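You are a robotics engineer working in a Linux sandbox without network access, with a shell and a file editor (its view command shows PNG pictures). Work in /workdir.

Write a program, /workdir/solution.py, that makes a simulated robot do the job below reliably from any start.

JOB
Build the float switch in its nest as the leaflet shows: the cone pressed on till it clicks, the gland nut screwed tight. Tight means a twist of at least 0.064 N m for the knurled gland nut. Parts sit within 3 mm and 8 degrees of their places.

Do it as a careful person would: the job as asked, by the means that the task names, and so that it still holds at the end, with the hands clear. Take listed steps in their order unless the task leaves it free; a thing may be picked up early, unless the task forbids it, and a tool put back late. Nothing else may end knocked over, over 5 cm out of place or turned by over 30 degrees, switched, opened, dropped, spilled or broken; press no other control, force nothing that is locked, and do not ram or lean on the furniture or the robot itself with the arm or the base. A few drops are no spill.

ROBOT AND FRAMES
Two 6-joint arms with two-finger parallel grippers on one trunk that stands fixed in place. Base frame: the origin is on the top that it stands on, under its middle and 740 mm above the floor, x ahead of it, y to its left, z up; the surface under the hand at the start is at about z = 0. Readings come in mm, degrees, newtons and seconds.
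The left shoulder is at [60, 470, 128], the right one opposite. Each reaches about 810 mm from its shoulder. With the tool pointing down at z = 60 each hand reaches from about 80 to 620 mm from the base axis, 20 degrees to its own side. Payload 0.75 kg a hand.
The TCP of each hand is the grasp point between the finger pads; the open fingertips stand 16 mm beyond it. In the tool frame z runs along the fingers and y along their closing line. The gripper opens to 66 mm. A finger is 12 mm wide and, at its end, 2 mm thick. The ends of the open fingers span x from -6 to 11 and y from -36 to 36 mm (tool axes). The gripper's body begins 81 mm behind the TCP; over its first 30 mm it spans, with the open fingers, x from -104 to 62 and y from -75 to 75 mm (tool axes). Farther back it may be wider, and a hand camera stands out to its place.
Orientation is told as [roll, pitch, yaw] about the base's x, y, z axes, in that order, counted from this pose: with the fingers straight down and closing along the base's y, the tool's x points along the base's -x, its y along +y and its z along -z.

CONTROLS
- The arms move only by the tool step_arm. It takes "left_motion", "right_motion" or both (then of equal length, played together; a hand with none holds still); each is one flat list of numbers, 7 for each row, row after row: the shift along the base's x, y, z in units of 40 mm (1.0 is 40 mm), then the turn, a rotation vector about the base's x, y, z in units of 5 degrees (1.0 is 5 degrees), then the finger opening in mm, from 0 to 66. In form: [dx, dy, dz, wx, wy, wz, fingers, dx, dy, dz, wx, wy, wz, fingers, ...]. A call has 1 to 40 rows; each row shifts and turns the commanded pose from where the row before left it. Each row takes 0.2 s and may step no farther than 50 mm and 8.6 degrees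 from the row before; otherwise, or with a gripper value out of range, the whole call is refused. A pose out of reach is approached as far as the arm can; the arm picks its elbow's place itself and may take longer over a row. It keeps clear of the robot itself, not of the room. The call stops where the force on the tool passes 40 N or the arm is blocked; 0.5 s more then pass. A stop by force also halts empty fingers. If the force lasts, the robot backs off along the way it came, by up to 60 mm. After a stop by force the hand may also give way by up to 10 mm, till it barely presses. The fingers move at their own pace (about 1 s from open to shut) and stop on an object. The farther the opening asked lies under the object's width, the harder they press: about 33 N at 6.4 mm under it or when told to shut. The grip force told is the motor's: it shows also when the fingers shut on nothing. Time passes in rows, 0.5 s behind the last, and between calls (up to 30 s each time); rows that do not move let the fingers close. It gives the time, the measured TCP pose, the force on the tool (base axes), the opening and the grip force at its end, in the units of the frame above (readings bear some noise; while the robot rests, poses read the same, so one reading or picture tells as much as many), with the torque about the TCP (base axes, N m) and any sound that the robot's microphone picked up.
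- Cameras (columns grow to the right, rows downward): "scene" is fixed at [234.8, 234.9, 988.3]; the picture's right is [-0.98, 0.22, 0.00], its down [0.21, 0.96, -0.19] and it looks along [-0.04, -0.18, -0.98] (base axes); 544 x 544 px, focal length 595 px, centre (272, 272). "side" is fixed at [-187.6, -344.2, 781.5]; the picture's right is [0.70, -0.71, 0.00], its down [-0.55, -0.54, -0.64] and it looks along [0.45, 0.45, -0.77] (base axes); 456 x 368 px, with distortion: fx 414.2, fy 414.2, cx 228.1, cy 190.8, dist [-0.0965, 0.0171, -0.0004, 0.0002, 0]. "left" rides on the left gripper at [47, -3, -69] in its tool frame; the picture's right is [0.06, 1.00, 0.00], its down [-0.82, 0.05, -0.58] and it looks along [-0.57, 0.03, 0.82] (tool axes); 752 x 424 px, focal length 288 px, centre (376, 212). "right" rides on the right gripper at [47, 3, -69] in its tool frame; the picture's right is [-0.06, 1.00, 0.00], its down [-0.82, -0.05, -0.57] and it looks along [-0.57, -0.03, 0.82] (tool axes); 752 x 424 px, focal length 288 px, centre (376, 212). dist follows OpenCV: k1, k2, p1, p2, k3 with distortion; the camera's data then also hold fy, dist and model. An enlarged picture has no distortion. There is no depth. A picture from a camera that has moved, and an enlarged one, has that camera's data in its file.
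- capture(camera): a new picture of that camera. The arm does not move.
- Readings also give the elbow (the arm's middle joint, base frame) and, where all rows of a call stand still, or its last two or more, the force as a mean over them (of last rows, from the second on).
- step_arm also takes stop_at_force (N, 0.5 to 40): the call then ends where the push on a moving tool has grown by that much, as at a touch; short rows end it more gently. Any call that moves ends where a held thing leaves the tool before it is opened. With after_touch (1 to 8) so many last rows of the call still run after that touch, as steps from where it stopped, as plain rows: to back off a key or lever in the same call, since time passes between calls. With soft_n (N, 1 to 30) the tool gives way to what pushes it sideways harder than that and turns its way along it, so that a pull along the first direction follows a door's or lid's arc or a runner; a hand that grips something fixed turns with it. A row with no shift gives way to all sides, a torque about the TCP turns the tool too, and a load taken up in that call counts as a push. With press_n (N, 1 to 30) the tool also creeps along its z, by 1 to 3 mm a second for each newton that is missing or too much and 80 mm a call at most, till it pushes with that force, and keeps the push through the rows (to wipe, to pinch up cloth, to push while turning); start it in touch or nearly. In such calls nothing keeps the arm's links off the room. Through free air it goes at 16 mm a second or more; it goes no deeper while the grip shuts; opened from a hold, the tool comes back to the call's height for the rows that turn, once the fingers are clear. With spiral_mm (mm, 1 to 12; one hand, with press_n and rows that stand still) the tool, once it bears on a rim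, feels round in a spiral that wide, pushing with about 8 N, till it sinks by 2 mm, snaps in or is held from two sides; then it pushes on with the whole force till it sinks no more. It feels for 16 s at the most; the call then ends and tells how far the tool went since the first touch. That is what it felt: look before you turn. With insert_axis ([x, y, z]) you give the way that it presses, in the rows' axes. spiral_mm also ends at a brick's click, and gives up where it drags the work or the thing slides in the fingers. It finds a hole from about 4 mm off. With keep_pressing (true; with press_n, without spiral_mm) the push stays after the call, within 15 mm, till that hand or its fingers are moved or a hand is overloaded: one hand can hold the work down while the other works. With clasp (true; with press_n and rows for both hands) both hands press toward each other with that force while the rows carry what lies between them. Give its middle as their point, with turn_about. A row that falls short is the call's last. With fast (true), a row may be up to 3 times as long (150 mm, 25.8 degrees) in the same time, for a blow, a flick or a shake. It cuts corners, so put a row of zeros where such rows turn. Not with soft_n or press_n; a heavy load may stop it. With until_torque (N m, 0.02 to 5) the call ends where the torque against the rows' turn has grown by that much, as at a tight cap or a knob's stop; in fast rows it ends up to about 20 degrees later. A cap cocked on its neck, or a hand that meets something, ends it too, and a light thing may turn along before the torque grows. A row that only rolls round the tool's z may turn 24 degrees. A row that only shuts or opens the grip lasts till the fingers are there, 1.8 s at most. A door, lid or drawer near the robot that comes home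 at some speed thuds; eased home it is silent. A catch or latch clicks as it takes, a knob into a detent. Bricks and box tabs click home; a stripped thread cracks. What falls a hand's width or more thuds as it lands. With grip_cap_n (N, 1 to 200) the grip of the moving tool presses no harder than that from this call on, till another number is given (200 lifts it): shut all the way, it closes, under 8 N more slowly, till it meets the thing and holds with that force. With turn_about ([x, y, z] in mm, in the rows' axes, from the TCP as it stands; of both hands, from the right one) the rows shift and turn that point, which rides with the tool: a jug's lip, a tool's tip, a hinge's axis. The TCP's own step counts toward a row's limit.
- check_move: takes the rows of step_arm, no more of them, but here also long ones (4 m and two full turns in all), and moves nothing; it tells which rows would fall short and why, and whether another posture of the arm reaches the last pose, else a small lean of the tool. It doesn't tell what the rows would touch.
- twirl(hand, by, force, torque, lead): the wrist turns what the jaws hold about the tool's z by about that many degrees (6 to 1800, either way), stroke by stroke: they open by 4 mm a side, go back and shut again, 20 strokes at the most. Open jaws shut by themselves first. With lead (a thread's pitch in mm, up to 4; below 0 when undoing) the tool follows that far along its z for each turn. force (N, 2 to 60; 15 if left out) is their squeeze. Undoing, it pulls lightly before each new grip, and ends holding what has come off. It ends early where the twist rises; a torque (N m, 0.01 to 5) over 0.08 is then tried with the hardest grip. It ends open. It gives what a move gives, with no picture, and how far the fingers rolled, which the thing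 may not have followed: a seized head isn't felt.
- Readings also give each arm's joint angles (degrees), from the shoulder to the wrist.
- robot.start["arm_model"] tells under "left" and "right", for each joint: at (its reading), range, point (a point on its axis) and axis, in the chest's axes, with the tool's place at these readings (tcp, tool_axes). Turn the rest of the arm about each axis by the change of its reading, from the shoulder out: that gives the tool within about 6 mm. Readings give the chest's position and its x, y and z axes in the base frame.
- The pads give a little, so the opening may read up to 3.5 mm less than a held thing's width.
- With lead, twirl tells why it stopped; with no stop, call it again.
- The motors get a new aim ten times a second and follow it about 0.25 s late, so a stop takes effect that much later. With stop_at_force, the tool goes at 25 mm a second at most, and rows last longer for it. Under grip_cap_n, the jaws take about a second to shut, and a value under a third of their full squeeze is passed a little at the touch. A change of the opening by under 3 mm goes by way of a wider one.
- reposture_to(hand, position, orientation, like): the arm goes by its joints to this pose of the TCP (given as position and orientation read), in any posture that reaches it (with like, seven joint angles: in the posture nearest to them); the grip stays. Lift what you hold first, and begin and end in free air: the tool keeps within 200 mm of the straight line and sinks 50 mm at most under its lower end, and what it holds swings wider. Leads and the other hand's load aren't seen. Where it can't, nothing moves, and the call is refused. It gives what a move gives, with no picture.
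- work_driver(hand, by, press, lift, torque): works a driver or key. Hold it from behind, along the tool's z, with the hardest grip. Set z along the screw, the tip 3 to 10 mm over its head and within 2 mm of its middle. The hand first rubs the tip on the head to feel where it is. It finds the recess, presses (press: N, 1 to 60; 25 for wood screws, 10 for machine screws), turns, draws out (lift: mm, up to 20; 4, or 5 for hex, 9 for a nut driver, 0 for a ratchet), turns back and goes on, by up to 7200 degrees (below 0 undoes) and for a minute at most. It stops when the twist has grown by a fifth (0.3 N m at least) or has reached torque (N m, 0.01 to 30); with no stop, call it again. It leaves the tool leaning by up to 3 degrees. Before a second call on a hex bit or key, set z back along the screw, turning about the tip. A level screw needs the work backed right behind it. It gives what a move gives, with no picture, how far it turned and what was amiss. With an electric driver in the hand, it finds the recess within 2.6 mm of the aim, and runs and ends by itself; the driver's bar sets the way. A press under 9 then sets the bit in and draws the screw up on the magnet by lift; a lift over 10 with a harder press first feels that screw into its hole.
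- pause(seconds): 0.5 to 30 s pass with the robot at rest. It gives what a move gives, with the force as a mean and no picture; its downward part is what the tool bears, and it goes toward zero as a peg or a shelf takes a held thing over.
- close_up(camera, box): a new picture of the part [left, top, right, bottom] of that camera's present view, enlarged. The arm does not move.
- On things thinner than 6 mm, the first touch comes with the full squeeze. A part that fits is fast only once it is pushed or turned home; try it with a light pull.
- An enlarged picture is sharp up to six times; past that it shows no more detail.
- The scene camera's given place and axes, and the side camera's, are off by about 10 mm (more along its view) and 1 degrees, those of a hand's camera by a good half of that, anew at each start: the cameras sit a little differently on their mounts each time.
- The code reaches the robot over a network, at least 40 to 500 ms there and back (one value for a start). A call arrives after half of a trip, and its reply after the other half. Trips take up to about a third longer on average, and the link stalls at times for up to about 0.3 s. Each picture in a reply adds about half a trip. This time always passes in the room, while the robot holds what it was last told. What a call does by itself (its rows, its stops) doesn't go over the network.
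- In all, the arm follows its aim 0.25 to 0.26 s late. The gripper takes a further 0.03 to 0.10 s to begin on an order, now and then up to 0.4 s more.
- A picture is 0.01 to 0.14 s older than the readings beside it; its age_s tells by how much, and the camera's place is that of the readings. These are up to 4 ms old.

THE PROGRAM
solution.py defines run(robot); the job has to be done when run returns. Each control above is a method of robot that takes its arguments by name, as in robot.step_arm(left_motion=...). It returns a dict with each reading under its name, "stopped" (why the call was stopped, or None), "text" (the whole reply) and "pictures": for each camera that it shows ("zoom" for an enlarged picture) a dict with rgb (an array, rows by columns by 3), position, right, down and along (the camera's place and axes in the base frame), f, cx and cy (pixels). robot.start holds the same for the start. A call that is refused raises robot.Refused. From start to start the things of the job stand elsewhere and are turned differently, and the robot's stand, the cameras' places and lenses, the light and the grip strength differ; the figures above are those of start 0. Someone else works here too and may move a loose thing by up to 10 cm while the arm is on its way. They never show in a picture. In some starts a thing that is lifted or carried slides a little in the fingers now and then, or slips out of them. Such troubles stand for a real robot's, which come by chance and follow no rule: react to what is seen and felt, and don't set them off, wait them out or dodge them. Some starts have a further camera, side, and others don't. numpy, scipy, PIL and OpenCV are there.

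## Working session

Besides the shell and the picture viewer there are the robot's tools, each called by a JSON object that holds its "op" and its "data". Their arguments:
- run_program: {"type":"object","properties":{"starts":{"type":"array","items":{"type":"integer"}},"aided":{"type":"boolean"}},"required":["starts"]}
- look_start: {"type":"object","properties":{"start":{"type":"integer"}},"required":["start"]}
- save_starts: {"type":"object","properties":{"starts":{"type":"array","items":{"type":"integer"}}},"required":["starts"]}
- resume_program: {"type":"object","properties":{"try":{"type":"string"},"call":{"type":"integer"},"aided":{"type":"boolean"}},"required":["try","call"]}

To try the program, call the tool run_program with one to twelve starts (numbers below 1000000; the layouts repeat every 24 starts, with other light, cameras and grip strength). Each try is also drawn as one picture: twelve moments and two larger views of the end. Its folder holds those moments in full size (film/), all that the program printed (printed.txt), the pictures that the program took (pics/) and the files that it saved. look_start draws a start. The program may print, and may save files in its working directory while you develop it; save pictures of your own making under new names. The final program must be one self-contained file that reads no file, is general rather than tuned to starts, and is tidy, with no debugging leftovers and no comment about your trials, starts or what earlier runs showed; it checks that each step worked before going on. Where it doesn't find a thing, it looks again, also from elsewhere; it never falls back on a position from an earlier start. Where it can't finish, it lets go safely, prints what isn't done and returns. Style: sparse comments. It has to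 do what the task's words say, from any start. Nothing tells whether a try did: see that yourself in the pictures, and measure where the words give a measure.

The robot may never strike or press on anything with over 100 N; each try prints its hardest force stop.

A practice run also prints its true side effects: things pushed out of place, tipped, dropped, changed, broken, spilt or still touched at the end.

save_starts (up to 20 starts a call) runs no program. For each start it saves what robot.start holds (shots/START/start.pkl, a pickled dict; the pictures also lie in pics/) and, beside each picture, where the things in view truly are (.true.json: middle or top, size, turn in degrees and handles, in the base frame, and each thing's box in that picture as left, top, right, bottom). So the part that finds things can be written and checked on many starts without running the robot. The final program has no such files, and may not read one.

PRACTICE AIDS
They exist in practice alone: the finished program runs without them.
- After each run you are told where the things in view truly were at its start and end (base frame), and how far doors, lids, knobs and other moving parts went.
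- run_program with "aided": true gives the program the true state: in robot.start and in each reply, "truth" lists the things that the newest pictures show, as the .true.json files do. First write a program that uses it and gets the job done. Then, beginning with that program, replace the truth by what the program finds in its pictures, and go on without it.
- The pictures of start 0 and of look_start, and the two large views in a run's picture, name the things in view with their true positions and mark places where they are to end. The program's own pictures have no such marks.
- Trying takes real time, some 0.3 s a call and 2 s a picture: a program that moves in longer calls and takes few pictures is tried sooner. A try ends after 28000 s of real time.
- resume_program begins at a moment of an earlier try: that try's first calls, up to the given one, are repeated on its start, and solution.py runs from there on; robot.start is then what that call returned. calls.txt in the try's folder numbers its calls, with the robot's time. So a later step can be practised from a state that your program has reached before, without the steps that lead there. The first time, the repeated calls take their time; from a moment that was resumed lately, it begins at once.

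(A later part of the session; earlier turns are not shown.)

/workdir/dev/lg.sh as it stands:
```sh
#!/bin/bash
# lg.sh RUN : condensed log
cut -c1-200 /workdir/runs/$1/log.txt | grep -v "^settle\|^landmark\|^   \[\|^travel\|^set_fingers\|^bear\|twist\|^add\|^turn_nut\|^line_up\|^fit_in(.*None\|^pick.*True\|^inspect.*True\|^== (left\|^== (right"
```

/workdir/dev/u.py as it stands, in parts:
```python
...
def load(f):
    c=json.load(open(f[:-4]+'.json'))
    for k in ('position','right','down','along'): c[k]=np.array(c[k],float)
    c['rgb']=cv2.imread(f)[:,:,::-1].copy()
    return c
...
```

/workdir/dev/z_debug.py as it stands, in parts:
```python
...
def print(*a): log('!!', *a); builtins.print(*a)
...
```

```bash
cd /workdir; bash dev/lg.sh 033_start7 | head -120; ls runs/033_start7; cat dev/z_debug.py
```

```text
survey((nest, cup, guide, ball, carrier, gasket, cone, nut)) -> None {'nest': [101.0, -80.0, 0.0], 'cup': [308.0, -249.0, 0.0], 'cone': [75.0, -166.0, 0.0], 'carrier': [-17.0, -316.0, 0.0], 'guide': [
== (cup) #14 t5
choose(cup, [ 308.39 -248.72    0.  ], True) -> ((right, 0.35, 0.00), 49.00)  #14(+0) t5
practise(right) -> None  #21(+7) t26
choose(cup, [ 306.73 -250.38    0.  ], True) -> ((right, 0.35, 0.00), 48.54)  #21(+0) t26
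insert(right, [101.6  -79.2    8.57]) -> True gap 51.3 F [ 1.4 -2.1  2.4] foot [101.41 -78.47   9.52] tilt [0.24 0.03] #47(+7) t64
== (guide) #51 t68
choose(guide, [137.56  45.84   0.  ], True) -> ((right, 1.05, 0.00), 57.14)  #51(+0) t68
insert(right, [100.44 -75.6   12.53]) -> True gap 27.0 F [0.3 2.5 4. ] foot [100.32 -75.17  12.2 ] tilt [-0.17  1.17] #78(+5) t100
== (ball) #82 t106
choose(ball, [ 215.05 -284.94    0.  ], True) -> ((right, 0.52, 0.00), 43.01)  #82(+0) t106
insert(right, [100.67 -77.94  12.04]) -> True gap 18.3 F [0.4 1.2 2.3] foot [100.26 -78.51  60.16] tilt [0.18 0.61] #100(+2) t129
== (carrier) #104 t134
choose(carrier, [ -16.33 -314.74    0.  ], True) -> ((right, 2.27, 0.00), 27.57)  #104(+0) t134
insert(right, [ 99.48 -79.55  55.59]) -> True gap 36.8 F [ 0.5 10.8  0.3] foot [ 98.93 -80.09  56.96] tilt [-0.07  0.29] #129(+4) t170
== (gasket) #133 t175
choose(gasket, [250.74   0.76   0.  ], True) -> ((right, 0.70, 0.00), 46.96)  #133(+0) t175
insert(right, [ 98.87 -77.87  42.5 ]) -> True gap 58.9 F [0.3 3.3 8. ] foot [ 98.35 -76.75  42.56] tilt [0.17 0.45] #158(+4) t209
== (cone) #162 t215
choose(cone, [  74.91 -163.87    0.  ], True) -> ((right, 1.22, 0.00), 75.51)  #162(+0) t215
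   >> 184 ['heard: snap']
insert(right, [100.1  -77.98  49.39]) -> True gap 13.9 F [ 0.1  5.7 15.7] foot [ 99.96 -77.31  50.82] tilt [0.03 0.11] #185(+5) t243
== (nut) #189 t248
choose(nut, [70.72 44.49  0.  ], True) -> ((right, 4.19, 0.00), 4.26)  #189(+0) t248
choose(nut, [70.72 44.49  0.  ], False) -> ((right, 3.49, -0.59), 31.55)  #189(+0) t248
pick(nut, False) -> False gap 23.5 offsets [-1.22  0.54  0.86  3.6  -0.73 -3.  ] #200(+11) t266
pick(nut) -> False gap 23.5 offsets [-1.22  0.54  0.86  3.6  -0.73 -3.  ] #200(+11) t266
choose(nut, [200. -25.   0.]) -> ((right, 0.87, 0.00), 47.94)  #201(+0) t266
set_down(right) -> None  #208(+8) t276
choose(nut, [200.44 -23.89   0.  ], True) -> ((right, 0.87, 0.00), 49.23)  #208(+0) t276
insert(right, [100.46 -77.35 100.5 ]) -> True gap 23.8 F [ 0.3 12.2  8.3] foot [100.85 -77.14 109.71] tilt [ 0.05 -0.1 ] #231(+6) t307
== () #235 t312
roll(3.49, 0.37) -> True z 130.2 F [-0.3 -6.4  7.6] Mz 0.08 q6 158.0 #247(+1) t330
roll(-3.49) -> True z 130.3 F [ 0.2  4.2 -0.5] Mz 0.02 q6 -41.7 #250(+1) t335
roll(3.49, 0.37) -> True z 131.2 F [ -0.2 -10.3   8.9] Mz 0.07 q6 157.8 #255(+1) t343
roll(-3.49) -> True z 130.9 F [ 0.5 -0.2 -2.4] Mz 0.0 q6 -41.9 #258(+1) t348
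roll(3.50, 0.37) -> True z 129.1 F [-0.9 -2.3  9.4] Mz -0.02 q6 158.4 #262(+1) t355
roll(-3.50) -> True z 128.5 F [0.  8.9 2. ] Mz -0.05 q6 -41.6 #265(+1) t360
roll(3.49, 0.37) -> True z 128.7 F [ 0.2 -9.3  8.4] Mz 0.04 q6 157.9 #271(+1) t369
roll(-3.49) -> True z 127.6 F [-0.7  3.1 -0.4] Mz 0.01 q6 -41.7 #274(+1) t374
roll(3.49, 0.37) -> True z 126.4 F [-1.3 -7.2  8.2] Mz 0.04 q6 158.2 #277(+1) t380
roll(-3.50) -> True z 126.4 F [-0.5  8.8  1.1] Mz -0.06 q6 -42.0 #280(+1) t385
roll(3.49, 0.37) -> True z 127.2 F [ 1.  -5.8  7.2] Mz 0.03 q6 158.2 #284(+1) t392
roll(-3.50) -> True z 127.4 F [0.4 8.9 1.4] Mz -0.03 q6 -41.9 #287(+1) t397
roll(3.49, 0.37) -> True z 126.4 F [ 1.3 -3.3 10.9] Mz 0.04 q6 158.3 #290(+1) t403
roll(-3.50) -> True z 127.3 F [0.3 7.1 1.3] Mz -0.02 q6 -41.5 #293(+1) t408
roll(3.48, 0.37) -> True z 125.7 F [-0.1 -7.5  7.7] Mz 0.05 q6 158.6 #296(+1) t414
roll(-3.51) -> True z 125.2 F [0.2 3.9 0.1] Mz -0.01 q6 -42.3 #299(+1) t420
roll(3.50, 0.37) -> True z 124.1 F [-0.3 -5.   9.2] Mz 0.05 q6 157.9 #302(+1) t426
roll(-3.49) -> True z 124.6 F [-0.5  7.3  1.5] Mz -0.02 q6 -41.4 #305(+1) t431
roll(3.49, 0.37) -> True z 123.4 F [-0.5 -4.9  8.7] Mz 0.04 q6 158.4 #309(+1) t438
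roll(-3.50) -> True z 124.2 F [-0.9  5.1  2.6] Mz 0.0 q6 -41.7 #312(+1) t443
roll(2.39, 0.37) -> True z 123.1 F [ 1.3 -1.7  9.5] Mz 0.02 q6 95.3 #315(+1) t448
roll(-2.40) -> True z 123.2 F [-0.4  3.8  0.2] Mz 0.02 q6 -42.4 #318(+1) t453
roll(0.11, 0.06) -> True z 123.3 F [ 1.1  6.4 13.9] Mz 0.12 q6 -35.7 #324(+1) t460
roll(0.11, 0.06) -> True z 123.2 F [ 0.9  7.4 16.8] Mz 0.06 q6 -29.9 #326(+1) t463
roll(0.11, 0.06) -> True z 123.0 F [ 1.7  6.5 15.5] Mz 0.11 q6 -24.2 #328(+1) t465
roll(0.11, 0.06) -> True z 123.1 F [ 1.1  6.1 16.1] Mz 0.07 q6 -18.3 #330(+1) t467
roll(0.11, 0.06) -> True z 123.0 F [ 1.7 10.4 19.1] Mz 0.03 q6 -12.4 #332(+1) t470
roll(0.11, 0.06) -> True z 122.9 F [ 2.3  6.5 15.9] Mz 0.07 q6 -6.5 #334(+1) t472
roll(0.11, 0.06) -> True z 122.6 F [ 1.9  7.8 18.6] Mz 0.05 q6 -0.3 #336(+1) t475
roll(0.11, 0.06) -> True z 122.3 F [ 2.7  6.1 15.4] Mz 0.12 q6 5.5 #338(+1) t478
roll(-0.83) -> True z 122.7 F [0.  0.4 0.4] Mz 0.01 q6 -41.7 #341(+1) t482
   >> 344 ['stopped in row 3 (right hand): the torque grew by the amount asked; the commanded pose is now the measured one']
roll(0.11, 0.06) -> False z 122.2 F [ 0.3 -3.1 -0.3] Mz 0.04 q6 -35.9 #344(+1) t486
roll(0.11, 0.06) -> True z 121.9 F [ 1.5  4.2 11.3] Mz 0.09 q6 -30.0 #346(+1) t489
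roll(0.11, 0.06) -> True z 121.8 F [ 2.  10.2 15.3] Mz 0.06 q6 -23.7 #348(+1) t492
roll(0.11, 0.06) -> True z 121.8 F [ 0.2  4.  11. ] Mz 0.1 q6 -17.4 #350(+1) t494
roll(0.11, 0.06) -> True z 122.2 F [ 0.8 -1.   7.1] Mz 0.16 q6 -11.0 #352(+1) t497
tighten() -> None  #357(+122) t504
back_off() -> None  #358(+1) t506
calls.txt
film
film.png
log.txt
pics
printed.txt
solution.py
state_104.pkl
state_114.pkl
state_133.pkl
state_14.pkl
state_143.pkl
state_162.pkl
state_171.pkl
state_189.pkl
state_218.pkl
state_235.pkl
state_31.pkl
state_51.pkl
state_62.pkl
state_82.pkl
state_92.pkl
steps.pkl
v001.jpg
v002.jpg
v003.jpg
v004.jpg
v005.jpg
v006.jpg
v007.jpg
v008.jpg
v009.jpg
v010.jpg
v011.jpg
v012.jpg
v013.jpg
v014.jpg
v015.jpg
v016.jpg
v017.jpg
v018.jpg
v019.jpg
v020.jpg
v021.jpg
v022.jpg
v023.jpg
v024.jpg
v025.jpg
v026.jpg
v027.jpg
v028.jpg
v029.jpg
v030.jpg
v031.jpg
v032.jpg
v033.jpg
v034.jpg
v035.jpg
v036.jpg
v037.jpg
v038.jpg
v039.jpg
v040.jpg
v041.jpg
v042.jpg
v043.jpg
v044.jpg
v045.jpg
v046.jpg
v047.jpg
v048.jpg
v049.jpg
v050.jpg
v051.jpg
v052.jpg
v053.jpg
v054.jpg
v055.jpg
v056.jpg
v057.jpg
v058.jpg
v059.jpg
v060.jpg
v061.jpg
v062.jpg
v063.jpg
v064.jpg
v065.jpg
v066.jpg
v067.jpg
v068.jpg
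v069.jpg
v070.jpg
v071.jpg
import pickle, time, os, traceback, builtins
np.set_printoptions(precision=2, suppress=True, linewidth=200)
_out = open('log.txt', 'w', buffering=1)
def _p(*a): builtins.print(*a, file=_out)
_fit, _locate, _n, _calls, _clock = fit, locate, [0], [0], [0]
def _name(solids): return next((k for k, v in SHAPES.items() if v is solids), 'fingers')
_last = {}
def _flush():
    if _last:
        view = _last['view']; im = np.clip(view.image[:, :, ::-1], 0, 255).astype(np.uint8).copy(); y = 14
        keep = view.camera
        for k, (solids, r, hiders, sc, cam) in _last['fits'].items():
            view.camera = cam
            for u in visible_edges(view, solids, r.pose, hiders, 6.0)[1]:
                x0, y0 = int(round(u[0])), int(round(u[1])); im[y0:y0 + 1, x0:x0 + 1] = (0, 255, 255) if r.support > .3 else (255, 0, 255)
            t = f"{k} sup {r.support:.2f} n {r.count} loc {sc:.2f}"
            cv2.putText(im, t, (4, y), 0, .55, (255, 255, 255), 1); y += 17
            _p(f"   [{_last['n']}] {t} at {r.pose.p} tilt {r.pose.R[:2, 2] / DEG} yaw {r.pose.yaw / DEG:.0f}")
        view.camera = keep
        cv2.putText(im, str(_last['n']), (im.shape[1] - 50, 20), 0, .7, (0, 255, 255), 2)
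        cv2.imwrite(f"v{_last['n']:03d}.jpg", im, [1, 88]); _last.clear()
def _enter(view):
    if _last.get('view') is not view:
        _flush(); _n[0] += 1; _last.update(view=view, fits={}, n=_n[0], sc={})
def locate(view, solids, guess, reach, hiders=()):
    _enter(view); p, s = _locate(view, solids, guess, reach, hiders); k = _name(solids); _last['sc'][k] = s
    _last['fits'].setdefault(k, (solids, Fit(p), hiders, s, view.camera)); return p, s
def fit(view, solids, guess, spread, hiders=(), tries=40):
    _enter(view); r = _fit(view, solids, guess, spread, hiders, tries); k = _name(solids)
    if k not in _last['fits'] or r.support >= _last['fits'][k][1].support: _last['fits'][k] = (solids, r, hiders, _last['sc'].get(k, 0), view.camera)
    return r
def log(*a): _flush(); _p(*a)
def print(*a): log('!!', *a); builtins.print(*a)
class _Robot:
    Refused = None
    def __init__(s, robot): s.r = robot; s.start = robot.start; s.Refused = robot.Refused
    def __getstate__(s): return {}
    def __getattr__(s, k):
        if k.startswith('__') or k == 'r': raise AttributeError(k)
        def call(**o):
            r = getattr(s.r, k)(**o); _calls[0] += 1; _clock[0] = r.get('clock', _clock[0]); s.last = r
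            extra = [l for l in r['text'].split('\n') if l and not l.startswith(('left_', 'right_', 'chest', 'clock', 'left joints allow', 'right joints allow'))]
            if k == 'step_arm' and (r['stopped'] or extra): log('   >>', _calls[0], extra)
            if k == 'step_arm' and r.get('truth'):
                _p('       T', *[f"{t['name'].split()[-1]} z{t['centre'][2]:.1f} y{t.get('yaw', 0):.1f} t{t.get('tilt', 0):.1f}" for t in r['truth'] if t['name'].split()[-1] in ('cup', 'cone', 'nut', 'carrier')])
            return r
        return call
def _fmt(v):
    if isinstance(v, Arm): return v.side
    if isinstance(v, Pose): return f'{v.p}'
    if isinstance(v, (tuple, list)): return '(' + ', '.join(map(_fmt, v)) + ')'
    if isinstance(v, (float, np.floating)): return f'{v:.2f}'
    return str(v) if isinstance(v, (str, int, bool, np.bool_, type(None), np.ndarray)) else '.'
def _trace(cls, name, after=None, before=None):
    if not hasattr(cls, name): return
    f = getattr(cls, name)
    def g(self, *a, **k):
        if before: before(self, *a)
        c0 = _calls[0]
        try: r = f(self, *a, **k)
        except Failed as e: log(f'{name}{_fmt(a)} FAILED {e} #{_calls[0]} t{_clock[0]:.0f}'); raise
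        log(f'{name}{_fmt(a)} -> {_fmt(r)}', after(self, r, *a) if after else '', f'#{_calls[0]}(+{_calls[0] - c0}) t{_clock[0]:.0f}'); return r
    g.__name__ = name; setattr(cls, name, g)
_U = np.array([1, 1, 1, DEG, DEG, DEG])
import sys, types
_mod = sys.modules['sol'] = types.ModuleType('sol')
for _k, _v in list(globals().items()):
    if isinstance(_v, type) and _v.__module__ == __name__: _v.__module__ = 'sol'; setattr(_mod, _k, _v)
def _save(job, *a):
    log('==', _fmt(a), f'#{_calls[0]} t{_clock[0]:.0f}')
    try: pickle.dump((job, _calls[0], _n[0]), open(f'state_{_calls[0]}.pkl', 'wb'))
    except Exception as e: log('no state', e)
def _hold(j, r, arm, *a): return f'gap {arm.gap} F {arm.force} foot {(arm.pose @ arm.hold).p} tilt {(arm.pose @ arm.hold).R[:2, 2] / DEG}' if arm.hold else ''
for _m in ('choose', 'practise', 'set_down', 'inspect', 'back_off', 'landmark'): _trace(Job, _m)
_trace(Job, 'turn_nut', lambda j, r, *a: f'turned {j.turned / DEG:.0f}')
_trace(Job, 'pick', lambda j, r, *a: f'gap {j.arm.gap} offsets {j.arm.offsets / DEG}')
for _m in ('line_up', 'insert'): _trace(Job, _m, _hold)
_trace(Job, 'add', before=_save); _trace(Job, 'fit_in', before=_save); _trace(Job, 'tighten', before=_save)
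_trace(Arm, 'set_fingers', lambda arm, r, *a: f'gap {arm.gap} sq {arm.squeeze} F {arm.force} z {arm.pose.p[2]:.1f}')
_trace(Bench, 'survey', lambda b, r, *a: {k: b.place(k).p.round().tolist() for k in {**b.loose, **b.built}})
_trace(Bench, 'travel', lambda b, r, arm, goal, *a: f'miss {arm.pose.to(goal) / _U} stance {arm.stance / [DEG, 1, 1, DEG, DEG]}')
_trace(Arm, 'settle', lambda arm, r, goal, tol, at=(0, 0, 0), *a: f'miss {goal(at) - arm.pose(at)} {arm.pose.to(goal)[3:] / DEG}')
_trace(Arm, 'bear', lambda arm, r, *a: f'z {arm.pose.p[2]:.1f} F {arm.force} Mz {arm.twist} q6 {arm.q[5] / DEG:.0f} lag {arm.lag / DEG}')
_trace(Arm, 'roll', lambda arm, r, *a: f'z {arm.pose.p[2]:.1f} F {arm.force} Mz {arm.twist} q6 {arm.q[5] / DEG:.1f}')
_steps, _steer = [], Arm.steer
def steer(self, goals, **o):
    before = self.q, self.slack.copy(), self.lag
    r = _steer(self, goals, **o); _steps.append((self.side, len(goals), *before, goals[-1], self.q, self.slack.copy(), self.lag, self.twist)); return r
Arm.steer = steer
_send = Arm.send
def send(self, rows, **o):
    r = _send(self, rows, **o)
    if len(rows) == 1 and self.strain.any(): _p(f'     twist {self.twist} lag6 {self.lag[5] / DEG:.2f}')
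    return r
Arm.send = send
_run = run
RESUME = None
def run(robot):
    try:
        if RESUME:
            job, _calls[0], _n[0] = pickle.load(open(RESUME, 'rb')); r = _Robot(robot); job.bench.robot = r
            for arm in job.bench.arms.values(): arm.robot = r
            if job.arm.held: name = job.arm.held; job.fit_in(job.arm); job.done.append(name); job.steps.pop(0)
            job.run()
        else: _run(_Robot(robot))
    except Exception: log(traceback.format_exc()); builtins.print(traceback.format_exc()[-600:])
    finally: _flush(); pickle.dump(_steps, open('steps.pkl', 'wb'))
```

```bash
cd /workdir; grep -n "nest sup\|carrier sup\|rest sup" runs/033_start7/log.txt | head -50; ls shots | head -40; python3 - <<'E'
import json,glob
f=glob.glob('/workdir/shots/7/pics/*scene*.true.json')
print(f)
for t in json.load(open(f[0])) if f else []:
    print(t)
E
```

```text
6:   [4] nest sup 0.76 n 532 loc 0.73 at [ 99.73 -79.63  -2.75] tilt [-0.42 -0.08] yaw 90
11:   [7] carrier sup 0.74 n 151 loc 0.61 at [ -16.91 -315.91    0.38] tilt [ 0.03 -0.12] yaw 111
13:   [9] rest sup 0.67 n 150 loc 0.92 at [ 149.67 -320.75   -3.15] tilt [-0.14  0.49] yaw 90
22:   [14] nest sup 0.81 n 282 loc 0.90 at [114.9  -80.74  -0.74] tilt [-2.8   0.89] yaw 89
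24:   [15] nest sup 0.82 n 485 loc 0.93 at [ 96.99 -76.67   0.31] tilt [-1.33  0.28] yaw 90
26:   [16] nest sup 0.82 n 470 loc 0.95 at [ 98.96 -80.91  -0.14] tilt [-0.45 -0.47] yaw 89
40:   [19] nest sup 0.73 n 281 loc 0.00 at [101.45 -79.26   0.62] tilt [ 0.27 -0.1 ] yaw 90
45:   [20] nest sup 0.78 n 269 loc 0.00 at [101.55 -79.19   0.68] tilt [ 0.14 -0.05] yaw 90
56:   [22] nest sup 0.72 n 286 loc 0.00 at [101.51 -79.14   0.1 ] tilt [ 0.19 -0.15] yaw 90
125:   [36] carrier sup 0.76 n 167 loc 0.87 at [ -15.81 -311.8     0.72] tilt [ 0.22 -0.06] yaw 111
127:   [37] carrier sup 0.74 n 281 loc 0.87 at [ -16.12 -313.02    0.35] tilt [ 0.34 -0.06] yaw 111
134:   [38] carrier sup 0.76 n 206 loc 0.00 at [ 2.68  0.06 21.19] tilt [ 0.03 -0.33] yaw -161
140:   [39] carrier sup 0.76 n 206 loc 0.00 at [ 2.81  0.06 21.03] tilt [ 0.03 -0.32] yaw -161
146:   [40] carrier sup 0.75 n 190 loc 0.00 at [ 2.6   0.02 21.31] tilt [ 0.22 -0.42] yaw -161
153:   [42] carrier sup 0.82 n 179 loc 0.00 at [ 99.36 -79.96  54.81] tilt [-0.06  0.15] yaw 96
203:   [52] nest sup 0.83 n 125 loc 0.00 at [100.25 -78.03  -0.59] tilt [-0.02 -0.05] yaw 90
209:   [53] nest sup 0.83 n 154 loc 0.00 at [100.11 -77.95  -0.72] tilt [-0.03 -0.07] yaw 90
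219:   [55] nest sup 0.78 n 202 loc 0.00 at [100.13 -78.06  -0.43] tilt [ 0.03 -0.06] yaw 90
0
1
10
100
11
12
124
13
14
15
16
17
18
19
2
20
21
22
23
28
3
4
5
52
6
7
76
8
9
['/workdir/shots/7/pics/000_scene.true.json']
time_s
things
```

View /workdir/runs/033_start7/film.png

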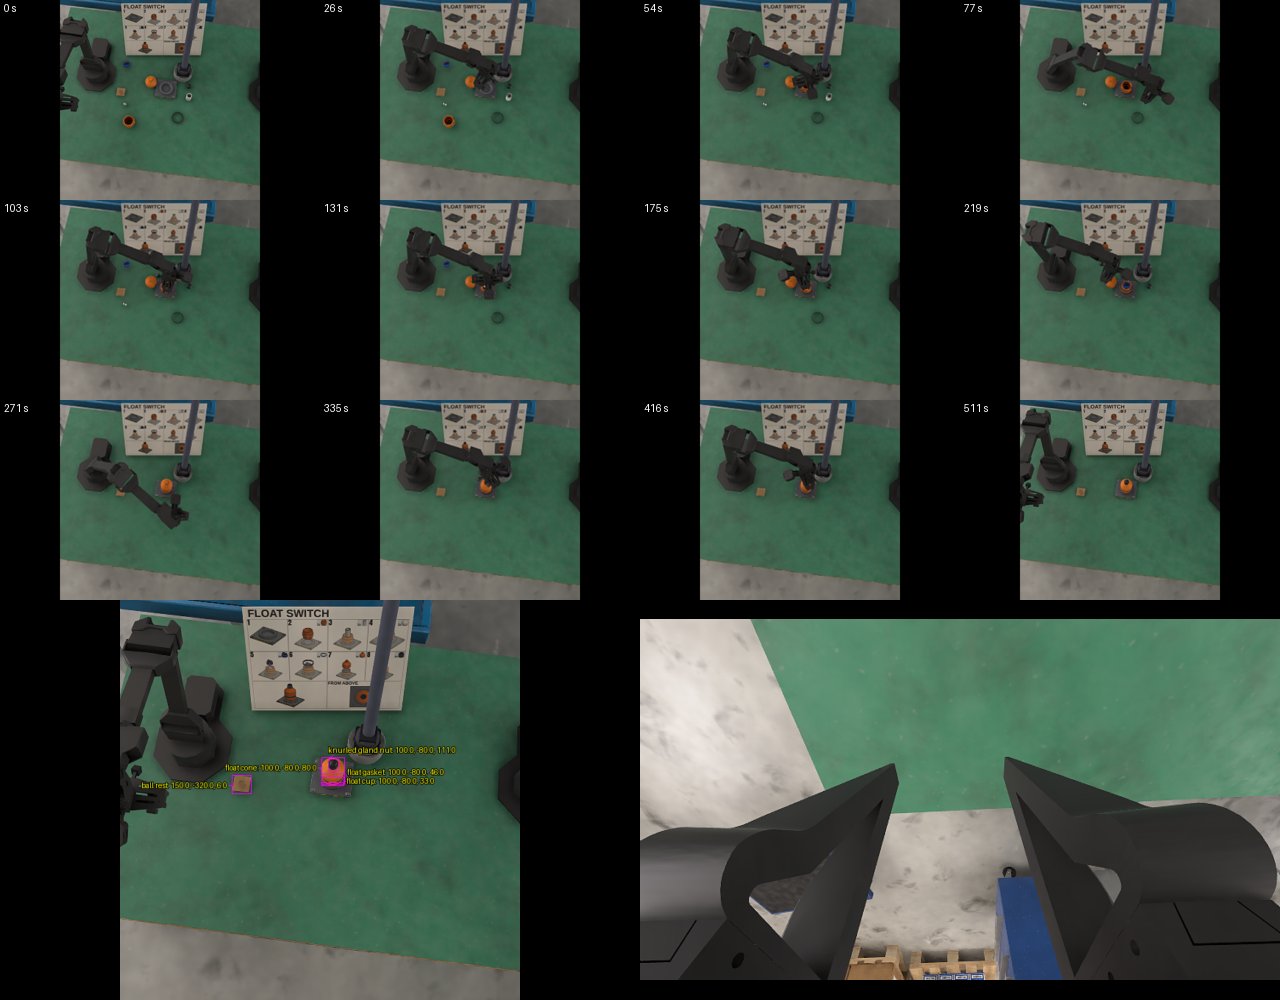

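```bash
cd /workdir; for s in 2 5 19 7; do echo "== $s"; grep "turn_nut" runs/033_start$s/log.txt | tail -16 | sed 's/turn_nut//' | cut -c1-80; grep "carrier sup" runs/033_start$s/log.txt | tail -1; grep "nest sup" runs/033_start$s/log.txt | tail -1; grep -c leant runs/033_start$s/log.txt; done
```

```text
== 2
(left, 37.26, 0.37, 0.07) -> False turned 310 #232(+2) t314
(left, 31.86, 0.37, 0.07) -> False turned 619 #238(+2) t327
(left, 26.46, 0.37, 0.07) -> False turned 928 #246(+2) t343
(left, 21.06, 0.37, 0.07) -> False turned 1238 #252(+2) t356
(left, 15.66, 0.37, 0.07) -> False turned 1546 #258(+2) t370
(left, 10.27, 0.37, 0.07) -> False turned 1856 #264(+2) t382
(left, 4.87, 0.37, 0.07) -> False turned 2135 #270(+2) t396
(left, 0.11, 0.06, 0.11) -> False turned 2141 #277(+2) t407
(left, 0.11, 0.06, 0.11) -> False turned 2147 #279(+2) t410
(left, 0.11, 0.06, 0.11) -> False turned 2153 #281(+2) t412
(left, 0.11, 0.06, 0.11) -> False turned 2159 #283(+2) t415
   [42] carrier sup 0.83 n 191 loc 0.00 at [196.48 126.87  54.45] tilt [0.   0.06] yaw 51
   [58] nest sup 0.80 n 194 loc 0.00 at [197.64 126.41  -0.85] tilt [-0.06  0.13] yaw 45
0
== 5
(right, 37.26, 0.37, 0.07) -> False turned 310 #366(+2) t552
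(right, 31.85, 0.37, 0.07) -> False turned 621 #379(+2) t572
(right, 26.43, 0.37, 0.07) -> False turned 931 #387(+2) t588
(right, 21.02, 0.37, 0.07) -> False turned 1241 #395(+2) t603
(right, 15.60, 0.37, 0.07) -> False turned 1551 #405(+2) t622
(right, 10.19, 0.37, 0.07) -> False turned 1861 #414(+2) t639
(right, 4.78, 0.37, 0.07) -> False turned 2135 #422(+2) t654
(right, 0.11, 0.06, 0.11) -> False turned 2142 #430(+2) t667
(right, 0.11, 0.06, 0.11) -> False turned 2148 #432(+2) t669
(right, 0.11, 0.06, 0.11) -> False turned 2154 #434(+2) t671
(right, 0.11, 0.06, 0.11) -> False turned 2161 #436(+2) t674
(right, 0.11, 0.06, 0.11) -> False turned 2167 #438(+2) t676
(right, 0.11, 0.06, 0.11) -> True turned 2172 #440(+2) t678
(right, 0.11, 0.06, 0.11) -> True turned 2174 #442(+2) t681
   [44] carrier sup 0.87 n 187 loc 0.00 at [154.77  15.78  54.28] tilt [-0.17 -0.15] yaw 50
   [71] nest sup 0.85 n 145 loc 0.00 at [153.61  13.86  -0.47] tilt [ 0.02 -0.09] yaw 45
0
== 19
(left, 37.26, 0.37, 0.07) -> False turned 310 #216(+2) t298
(left, 31.85, 0.37, 0.07) -> False turned 619 #223(+2) t312
(left, 26.45, 0.37, 0.07) -> False turned 929 #229(+2) t326
(left, 21.05, 0.37, 0.07) -> False turned 1239 #235(+2) t339
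(left, 15.65, 0.37, 0.07) -> False turned 1548 #243(+2) t357
(left, 10.24, 0.37, 0.07) -> False turned 1857 #250(+2) t371
(left, 4.85, 0.37, 0.07) -> False turned 2134 #258(+2) t388
(left, 0.11, 0.06, 0.11) -> False turned 2140 #268(+2) t403
(left, 0.11, 0.06, 0.11) -> False turned 2146 #270(+2) t405
(left, 0.11, 0.06, 0.11) -> False turned 2151 #272(+2) t407
(left, 0.11, 0.06, 0.11) -> False turned 2157 #274(+2) t410
(left, 0.11, 0.06, 0.11) -> False turned 2163 #276(+2) t412
(left, 0.11, 0.06, 0.11) -> False turned 2168 #278(+2) t415
(left, 0.11, 0.06, 0.11) -> True turned 2170 #280(+2) t417
   [43] carrier sup 0.87 n 178 loc 0.00 at [200.7  196.68  54.35] tilt [-0.29 -0.12] yaw 50
   [56] nest sup 0.80 n 199 loc 0.00 at [200.66 195.12  -0.72] tilt [-0.07  0.02] yaw 44
0
== 7
(right, 9.36, 0.37, 0.07) -> False turned 1798 #302(+2) t426
(right, 5.88, 0.37, 0.07) -> False turned 1998 #309(+2) t438
(right, 2.39, 0.37, 0.07) -> False turned 2135 #315(+2) t448
(right, 0.11, 0.06, 0.11) -> False turned 2141 #324(+2) t460
(right, 0.11, 0.06, 0.11) -> False turned 2147 #326(+2) t463
(right, 0.11, 0.06, 0.11) -> False turned 2153 #328(+2) t465
(right, 0.11, 0.06, 0.11) -> False turned 2158 #330(+2) t467
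(right, 0.11, 0.06, 0.11) -> False turned 2164 #332(+2) t470
(right, 0.11, 0.06, 0.11) -> False turned 2170 #334(+2) t472
(right, 0.11, 0.06, 0.11) -> False turned 2176 #336(+2) t475
(right, 0.11, 0.06, 0.11) -> False turned 2182 #338(+2) t478
(right, 0.11, 0.06, 0.11) -> True turned 2188 #344(+2) t486
(right, 0.11, 0.06, 0.11) -> False turned 2194 #346(+2) t489
(right, 0.11, 0.06, 0.11) -> False turned 2200 #348(+2) t492
(right, 0.11, 0.06, 0.11) -> False turned 2206 #350(+2) t494
(right, 0.11, 0.06, 0.11) -> False turned 2212 #352(+2) t497
   [42] carrier sup 0.82 n 179 loc 0.00 at [ 99.36 -79.96  54.81] tilt [-0.06  0.15] yaw 96
   [55] nest sup 0.78 n 202 loc 0.00 at [100.13 -78.06  -0.43] tilt [ 0.03 -0.06] yaw 90
0
```

```bash
cd /workdir; bash dev/lg.sh 033_start5 | grep -v "^roll" | cut -c1-220 | head -70; bash dev/lg.sh 033_start2 | grep -v "^roll" | cut -c1-220 | head -50
```

```text
survey((nest, cup, guide, ball, carrier, gasket, cone, nut)) -> None {'nest': [155.0, 15.0, 0.0], 'cone': [332.0, 82.0, 0.0], 'cup': [199.0, -72.0, 0.0], 'carrier': [-29.0, -124.0, 0.0], 'guide': [-12
== (cup) #14 t10
choose(cup, [199.11 -71.72   0.  ], True) -> ((right, 2.09, 0.00), 74.75)  #14(+0) t10
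practise(right) -> None  #21(+7) t30
choose(cup, [199.05 -71.78   0.  ], True) -> ((right, 2.09, 0.00), 74.72)  #21(+0) t30
insert(right, [154.12  14.33   8.14]) -> True gap 51.2 F [ 1.   2.7 -0.7] foot [154.    13.72   9.26] tilt [-0.24 -0.44] #52(+7) t68
== (guide) #56 t74
choose(guide, [-120.36  -81.35    0.  ], True) -> ((right, 4.19, 0.00), 31.30)  #56(+0) t74
pick(guide) FAILED the ball guide isn't where it was #58 t81
!! Mishap: the ball guide isn't where it was. Trying again.
back_off() -> None  #60(+2) t85
== (guide) #60 t85
survey((guide)) -> None {'nest': [155.0, 14.0, 0.0], 'cone': [332.0, 81.0, 0.0], 'carrier': [-30.0, -124.0, 0.0], 'rest': [19.0, -190.0, 0.0], 'nut': [228.0, 241.0, 0.0], 'gasket': [360.0, 223.0, 0.0]
choose(guide, [-118.02 -136.77    0.  ], True) -> ((right, 0.17, 0.00), 71.42)  #64(+0) t96
insert(right, [155.32  13.89  12.38]) -> True gap 26.9 F [-1.2 -8.3 -2.6] foot [155.52  13.6   11.89] tilt [0.05 0.06] #97(+6) t139
== (ball) #101 t146
choose(ball, [ 44.76 -71.04   0.  ], True) -> ((right, 5.59, 0.42), 25.84)  #101(+0) t146
insert(right, [155.37  13.28  11.66]) -> True gap 18.5 F [2.1 4.9 3.4] foot [155.7   12.68  58.57] tilt [0.15 0.63] #123(+3) t174
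== (carrier) #127 t181
choose(carrier, [ -28.89 -124.45    0.  ], True) -> ((right, 5.24, 0.00), 38.22)  #127(+0) t181
insert(right, [154.24  14.58  55.1 ]) -> True gap 36.7 F [1.6 4.2 5. ] foot [154.15  16.15  53.46] tilt [ 0.16 -0.27] #162(+6) t225
== (gasket) #166 t230
choose(gasket, [359.24 223.85   0.  ], True) -> ((left, 0.17, 0.42), 4.65)  #166(+0) t230
choose(gasket, [359.24 223.85   0.  ], False) -> ((left, 0.17, 0.00), 26.88)  #166(+0) t230
practise(left) -> None  #175(+8) t266
choose(gasket, [358.82 224.27   0.  ], False) -> ((left, 0.17, 0.00), 28.86)  #175(+0) t266
pick(gasket, False) -> False gap 58.8 offsets [ 0.01 -0.25 -0.62  0.82  1.81 -0.15] #186(+20) t286
pick(gasket) -> False gap 58.8 offsets [ 0.01 -0.25 -0.62  0.82  1.81 -0.15] #186(+20) t286
choose(gasket, [225. 125.   0.]) -> ((right, 1.05, -0.21), 37.86)  #187(+0) t286
choose(gasket, [150. 150.   0.]) -> ((right, 2.09, -0.42), 60.36)  #187(+0) t286
choose(gasket, [175. 150.   0.]) -> ((right, 1.92, -0.42), 63.96)  #187(+0) t286
choose(gasket, [125. 150.   0.]) -> ((right, 2.27, -0.42), 64.99)  #187(+0) t286
choose(gasket, [200. 150.   0.]) -> ((right, 1.75, -0.42), 72.49)  #187(+0) t286
choose(gasket, [250. 125.   0.]) -> ((right, 0.52, -0.42), 53.59)  #187(+0) t286
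choose(gasket, [225. 150.   0.]) -> ((right, 0.87, -0.42), 65.27)  #187(+0) t286
choose(gasket, [150. 175.   0.]) -> ((right, 1.75, -0.42), 52.57)  #187(+0) t286
choose(gasket, [175. 175.   0.]) -> ((right, 1.57, -0.42), 62.40)  #187(+0) t286
choose(gasket, [250. 150.   0.]) -> ((right, 0.70, -0.42), 39.99)  #187(+0) t286
choose(gasket, [200. 175.   0.]) -> ((right, 1.40, -0.42), 56.34)  #187(+0) t286
choose(gasket, [250. 175.   0.]) -> ((right, 0.87, -0.59), 51.14)  #187(+0) t286
choose(gasket, [275. 175.   0.]) -> ((right, 0.70, -0.59), 24.24)  #187(+0) t286
choose(gasket, [300. 175.   0.]) -> ((left, 1.75, 0.42), 6.49)  #187(+0) t286
choose(gasket, [375.   0.   0.]) -> ((right, 2.27, 0.00), 70.64)  #187(+0) t286
choose(gasket, [325. 175.   0.]) -> ((left, 1.57, 0.42), 6.49)  #187(+0) t286
choose(gasket, [300. 200.   0.]) -> ((left, 1.75, 0.42), 6.49)  #187(+0) t286
choose(gasket, [400.   0.   0.]) -> ((right, 1.92, -0.21), 76.72)  #187(+0) t286
choose(gasket, [325. 200.   0.]) -> ((left, 3.49, -0.42), 6.04)  #187(+0) t286
choose(gasket, [350. 175.   0.]) -> ((left, 3.49, -0.42), 6.04)  #187(+0) t286
choose(gasket, [300. 225.   0.]) -> ((left, 3.32, -0.42), 6.04)  #187(+0) t286
choose(gasket, [350. 200.   0.]) -> ((left, 3.49, -0.42), 6.04)  #187(+0) t286
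choose(gasket, [425.  25.   0.]) -> ((right, 4.36, 0.21), 45.87)  #187(+0) t286
set_down(left) -> None  #195(+9) t300
choose(gasket, [425.28  24.98   0.  ], True) -> ((right, 4.36, 0.21), 45.83)  #195(+0) t300
insert(right, [153.86  13.    42.36]) -> True gap 58.8 F [0.6 1.5 8.7] foot [154.    12.23  42.16] tilt [-0.05  0.17] #232(+6) t351
== (cone) #236 t359
choose(cone, [331.07  81.15   0.  ], True) -> ((left, 0.87, 0.00), -8.90)  #236(+0) t359
choose(cone, [331.07  81.15   0.  ], False) -> ((right, 1.05, -0.42), 181.67)  #236(+0) t359
pick(cone, False) -> False gap 14.0 offsets [-0.18  0.14  0.57  0.8  -0.   -1.13] #245(+9) t374
pick(cone) -> False gap 14.0 offsets [-0.18  0.14  0.57  0.8  -0.   -1.13] #245(+9) t374
choose(cone, [250. 100.   0.]) -> ((left, 1.22, 0.00), -8.86)  #246(+0) t374
choose(cone, [250. -75.   0.]) -> ((right, 5.59, 0.00), 101.42)  #246(+0) t374
set_down(right) -> None  #254(+9) t384
choose(cone, [249.39 -74.98   0.  ], True) -> ((right, 5.59, 0.00), 101.43)  #254(+0) t384
   >> 289 ['heard: snap']
insert(right, [154.24  13.67  49.83]) -> True gap 14.0 F [-1.2 -7.7 -3.5] foot [154.63  13.2   51.14] tilt [ 0.08 -0.22] #291(+6) t430
== (nut) #295 t436
choose(nut, [225.11 241.53   0.  ], True) -> ((left, 0.00, 0.00), -8.94)  #295(+0) t436
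choose(nut, [225.11 241.53   0.  ], False) -> ((left, 0.00, 0.00), 23.91)  #295(+0) t436
pick(nut, False) -> False gap 23.8 offsets [-0.12 -0.22 -0.52  0.83  1.71 -0.41] #306(+11) t455
pick(nut) -> False gap 23.8 offsets [-0.12 -0.22 -0.52  0.83  1.71 -0.41] #306(+11) t455
survey((nest, cup, guide, ball, carrier, gasket, cone, nut)) -> None {'nest': [199.0, 127.0, 0.0], 'cone': [6.0, 196.0, 0.0], 'cup': [255.0, 269.0, 0.0], 'carrier': [274.0, 379.0, 0.0], 'guide': [231.
== (cup) #14 t10
choose(cup, [254.79 269.1    0.  ], True) -> ((left, 5.76, 0.00), 89.50)  #14(+0) t10
practise(left) -> None  #22(+7) t31
choose(cup, [254.29 269.45   0.  ], True) -> ((left, 5.76, 0.00), 89.45)  #22(+0) t31
insert(left, [199.11 128.25   8.33]) -> True gap 51.0 F [ 1.5 -3.3 16. ] foot [199.24 128.14   9.31] tilt [-0.01 -0.25] #49(+4) t64
== (guide) #53 t68
choose(guide, [226.97 425.31   0.  ], True) -> ((left, 0.35, 0.00), 40.19)  #53(+0) t68
insert(left, [199.3  126.8   12.91]) -> True gap 26.7 F [ 0.2 -1.4  4.8] foot [199.15 128.18  12.45] tilt [-0.02 -0.09] #78(+6) t102
== (ball) #82 t108
choose(ball, [210.72 292.64   0.  ], True) -> ((left, 4.71, 0.00), 96.72)  #82(+0) t108
insert(left, [198.31 127.97  12.05]) -> True gap 18.3 F [-1.6  7.7 -0.4] foot [197.59 127.91  60.87] tilt [ 0.36 -0.54] #99(+1) t129
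== (carrier) #103 t134
choose(carrier, [270.73 379.24   0.  ], True) -> ((left, 5.59, 0.00), 82.71)  #103(+0) t134
insert(left, [196.82 127.17  55.69]) -> True gap 36.5 F [ 3.7 -8.8 -0.6] foot [195.78 126.94  56.68] tilt [-0.07 -0.43] #124(+4) t161
== (gasket) #128 t166
choose(gasket, [128.87 227.88   0.  ], True) -> ((left, 2.62, 0.00), 60.94)  #128(+0) t166
pick(gasket) FAILED the gasket isn't where it was #133 t173
!! Mishap: the gasket isn't where it was. Trying again.
back_off() -> None  #135(+2) t176
== (gasket) #135 t176
survey((gasket)) -> None {'nest': [198.0, 127.0, 0.0], 'cone': [5.0, 194.0, 0.0], 'rest': [331.0, 334.0, 0.0], 'nut': [103.0, 3.0, 0.0], 'gasket': [82.0, 235.0, 0.0], 'cup': [198.0, 127.0, 8.0], 'guid
choose(gasket, [ 82.47 234.58   0.  ], True) -> ((left, 3.67, 0.00), 76.23)  #138(+0) t183
insert(left, [197.29 126.98  42.68]) -> True gap 58.6 F [-0.3 -3.8 10.1] foot [197.42 127.34  42.61] tilt [-0.38 -0.12] #159(+5) t214
== (cone) #163 t220
choose(cone, [  4.68 194.14   0.  ], True) -> ((left, 2.27, 0.00), 110.75)  #163(+0) t220
   >> 190 ['heard: snap']
insert(left, [197.76 126.68  49.54]) -> True gap 13.6 F [-0.1  2.2  2.9] foot [196.64 127.34  50.76] tilt [-0.08  0.26] #192(+5) t257
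== (nut) #196 t261
choose(nut, [103.06   2.25   0.  ], True) -> ((left, 5.59, 0.00), 20.84)  #196(+0) t261
insert(left, [197.32 126.47 100.81]) -> True gap 23.5 F [ 4.7 -8.7  7.3] foot [197.17 126.96 110.02] tilt [-0.4  -0.06] #221(+6) t294
== () #225 t299
tighten() -> None  #288(+63) t422
back_off() -> None  #289(+1) t424
```

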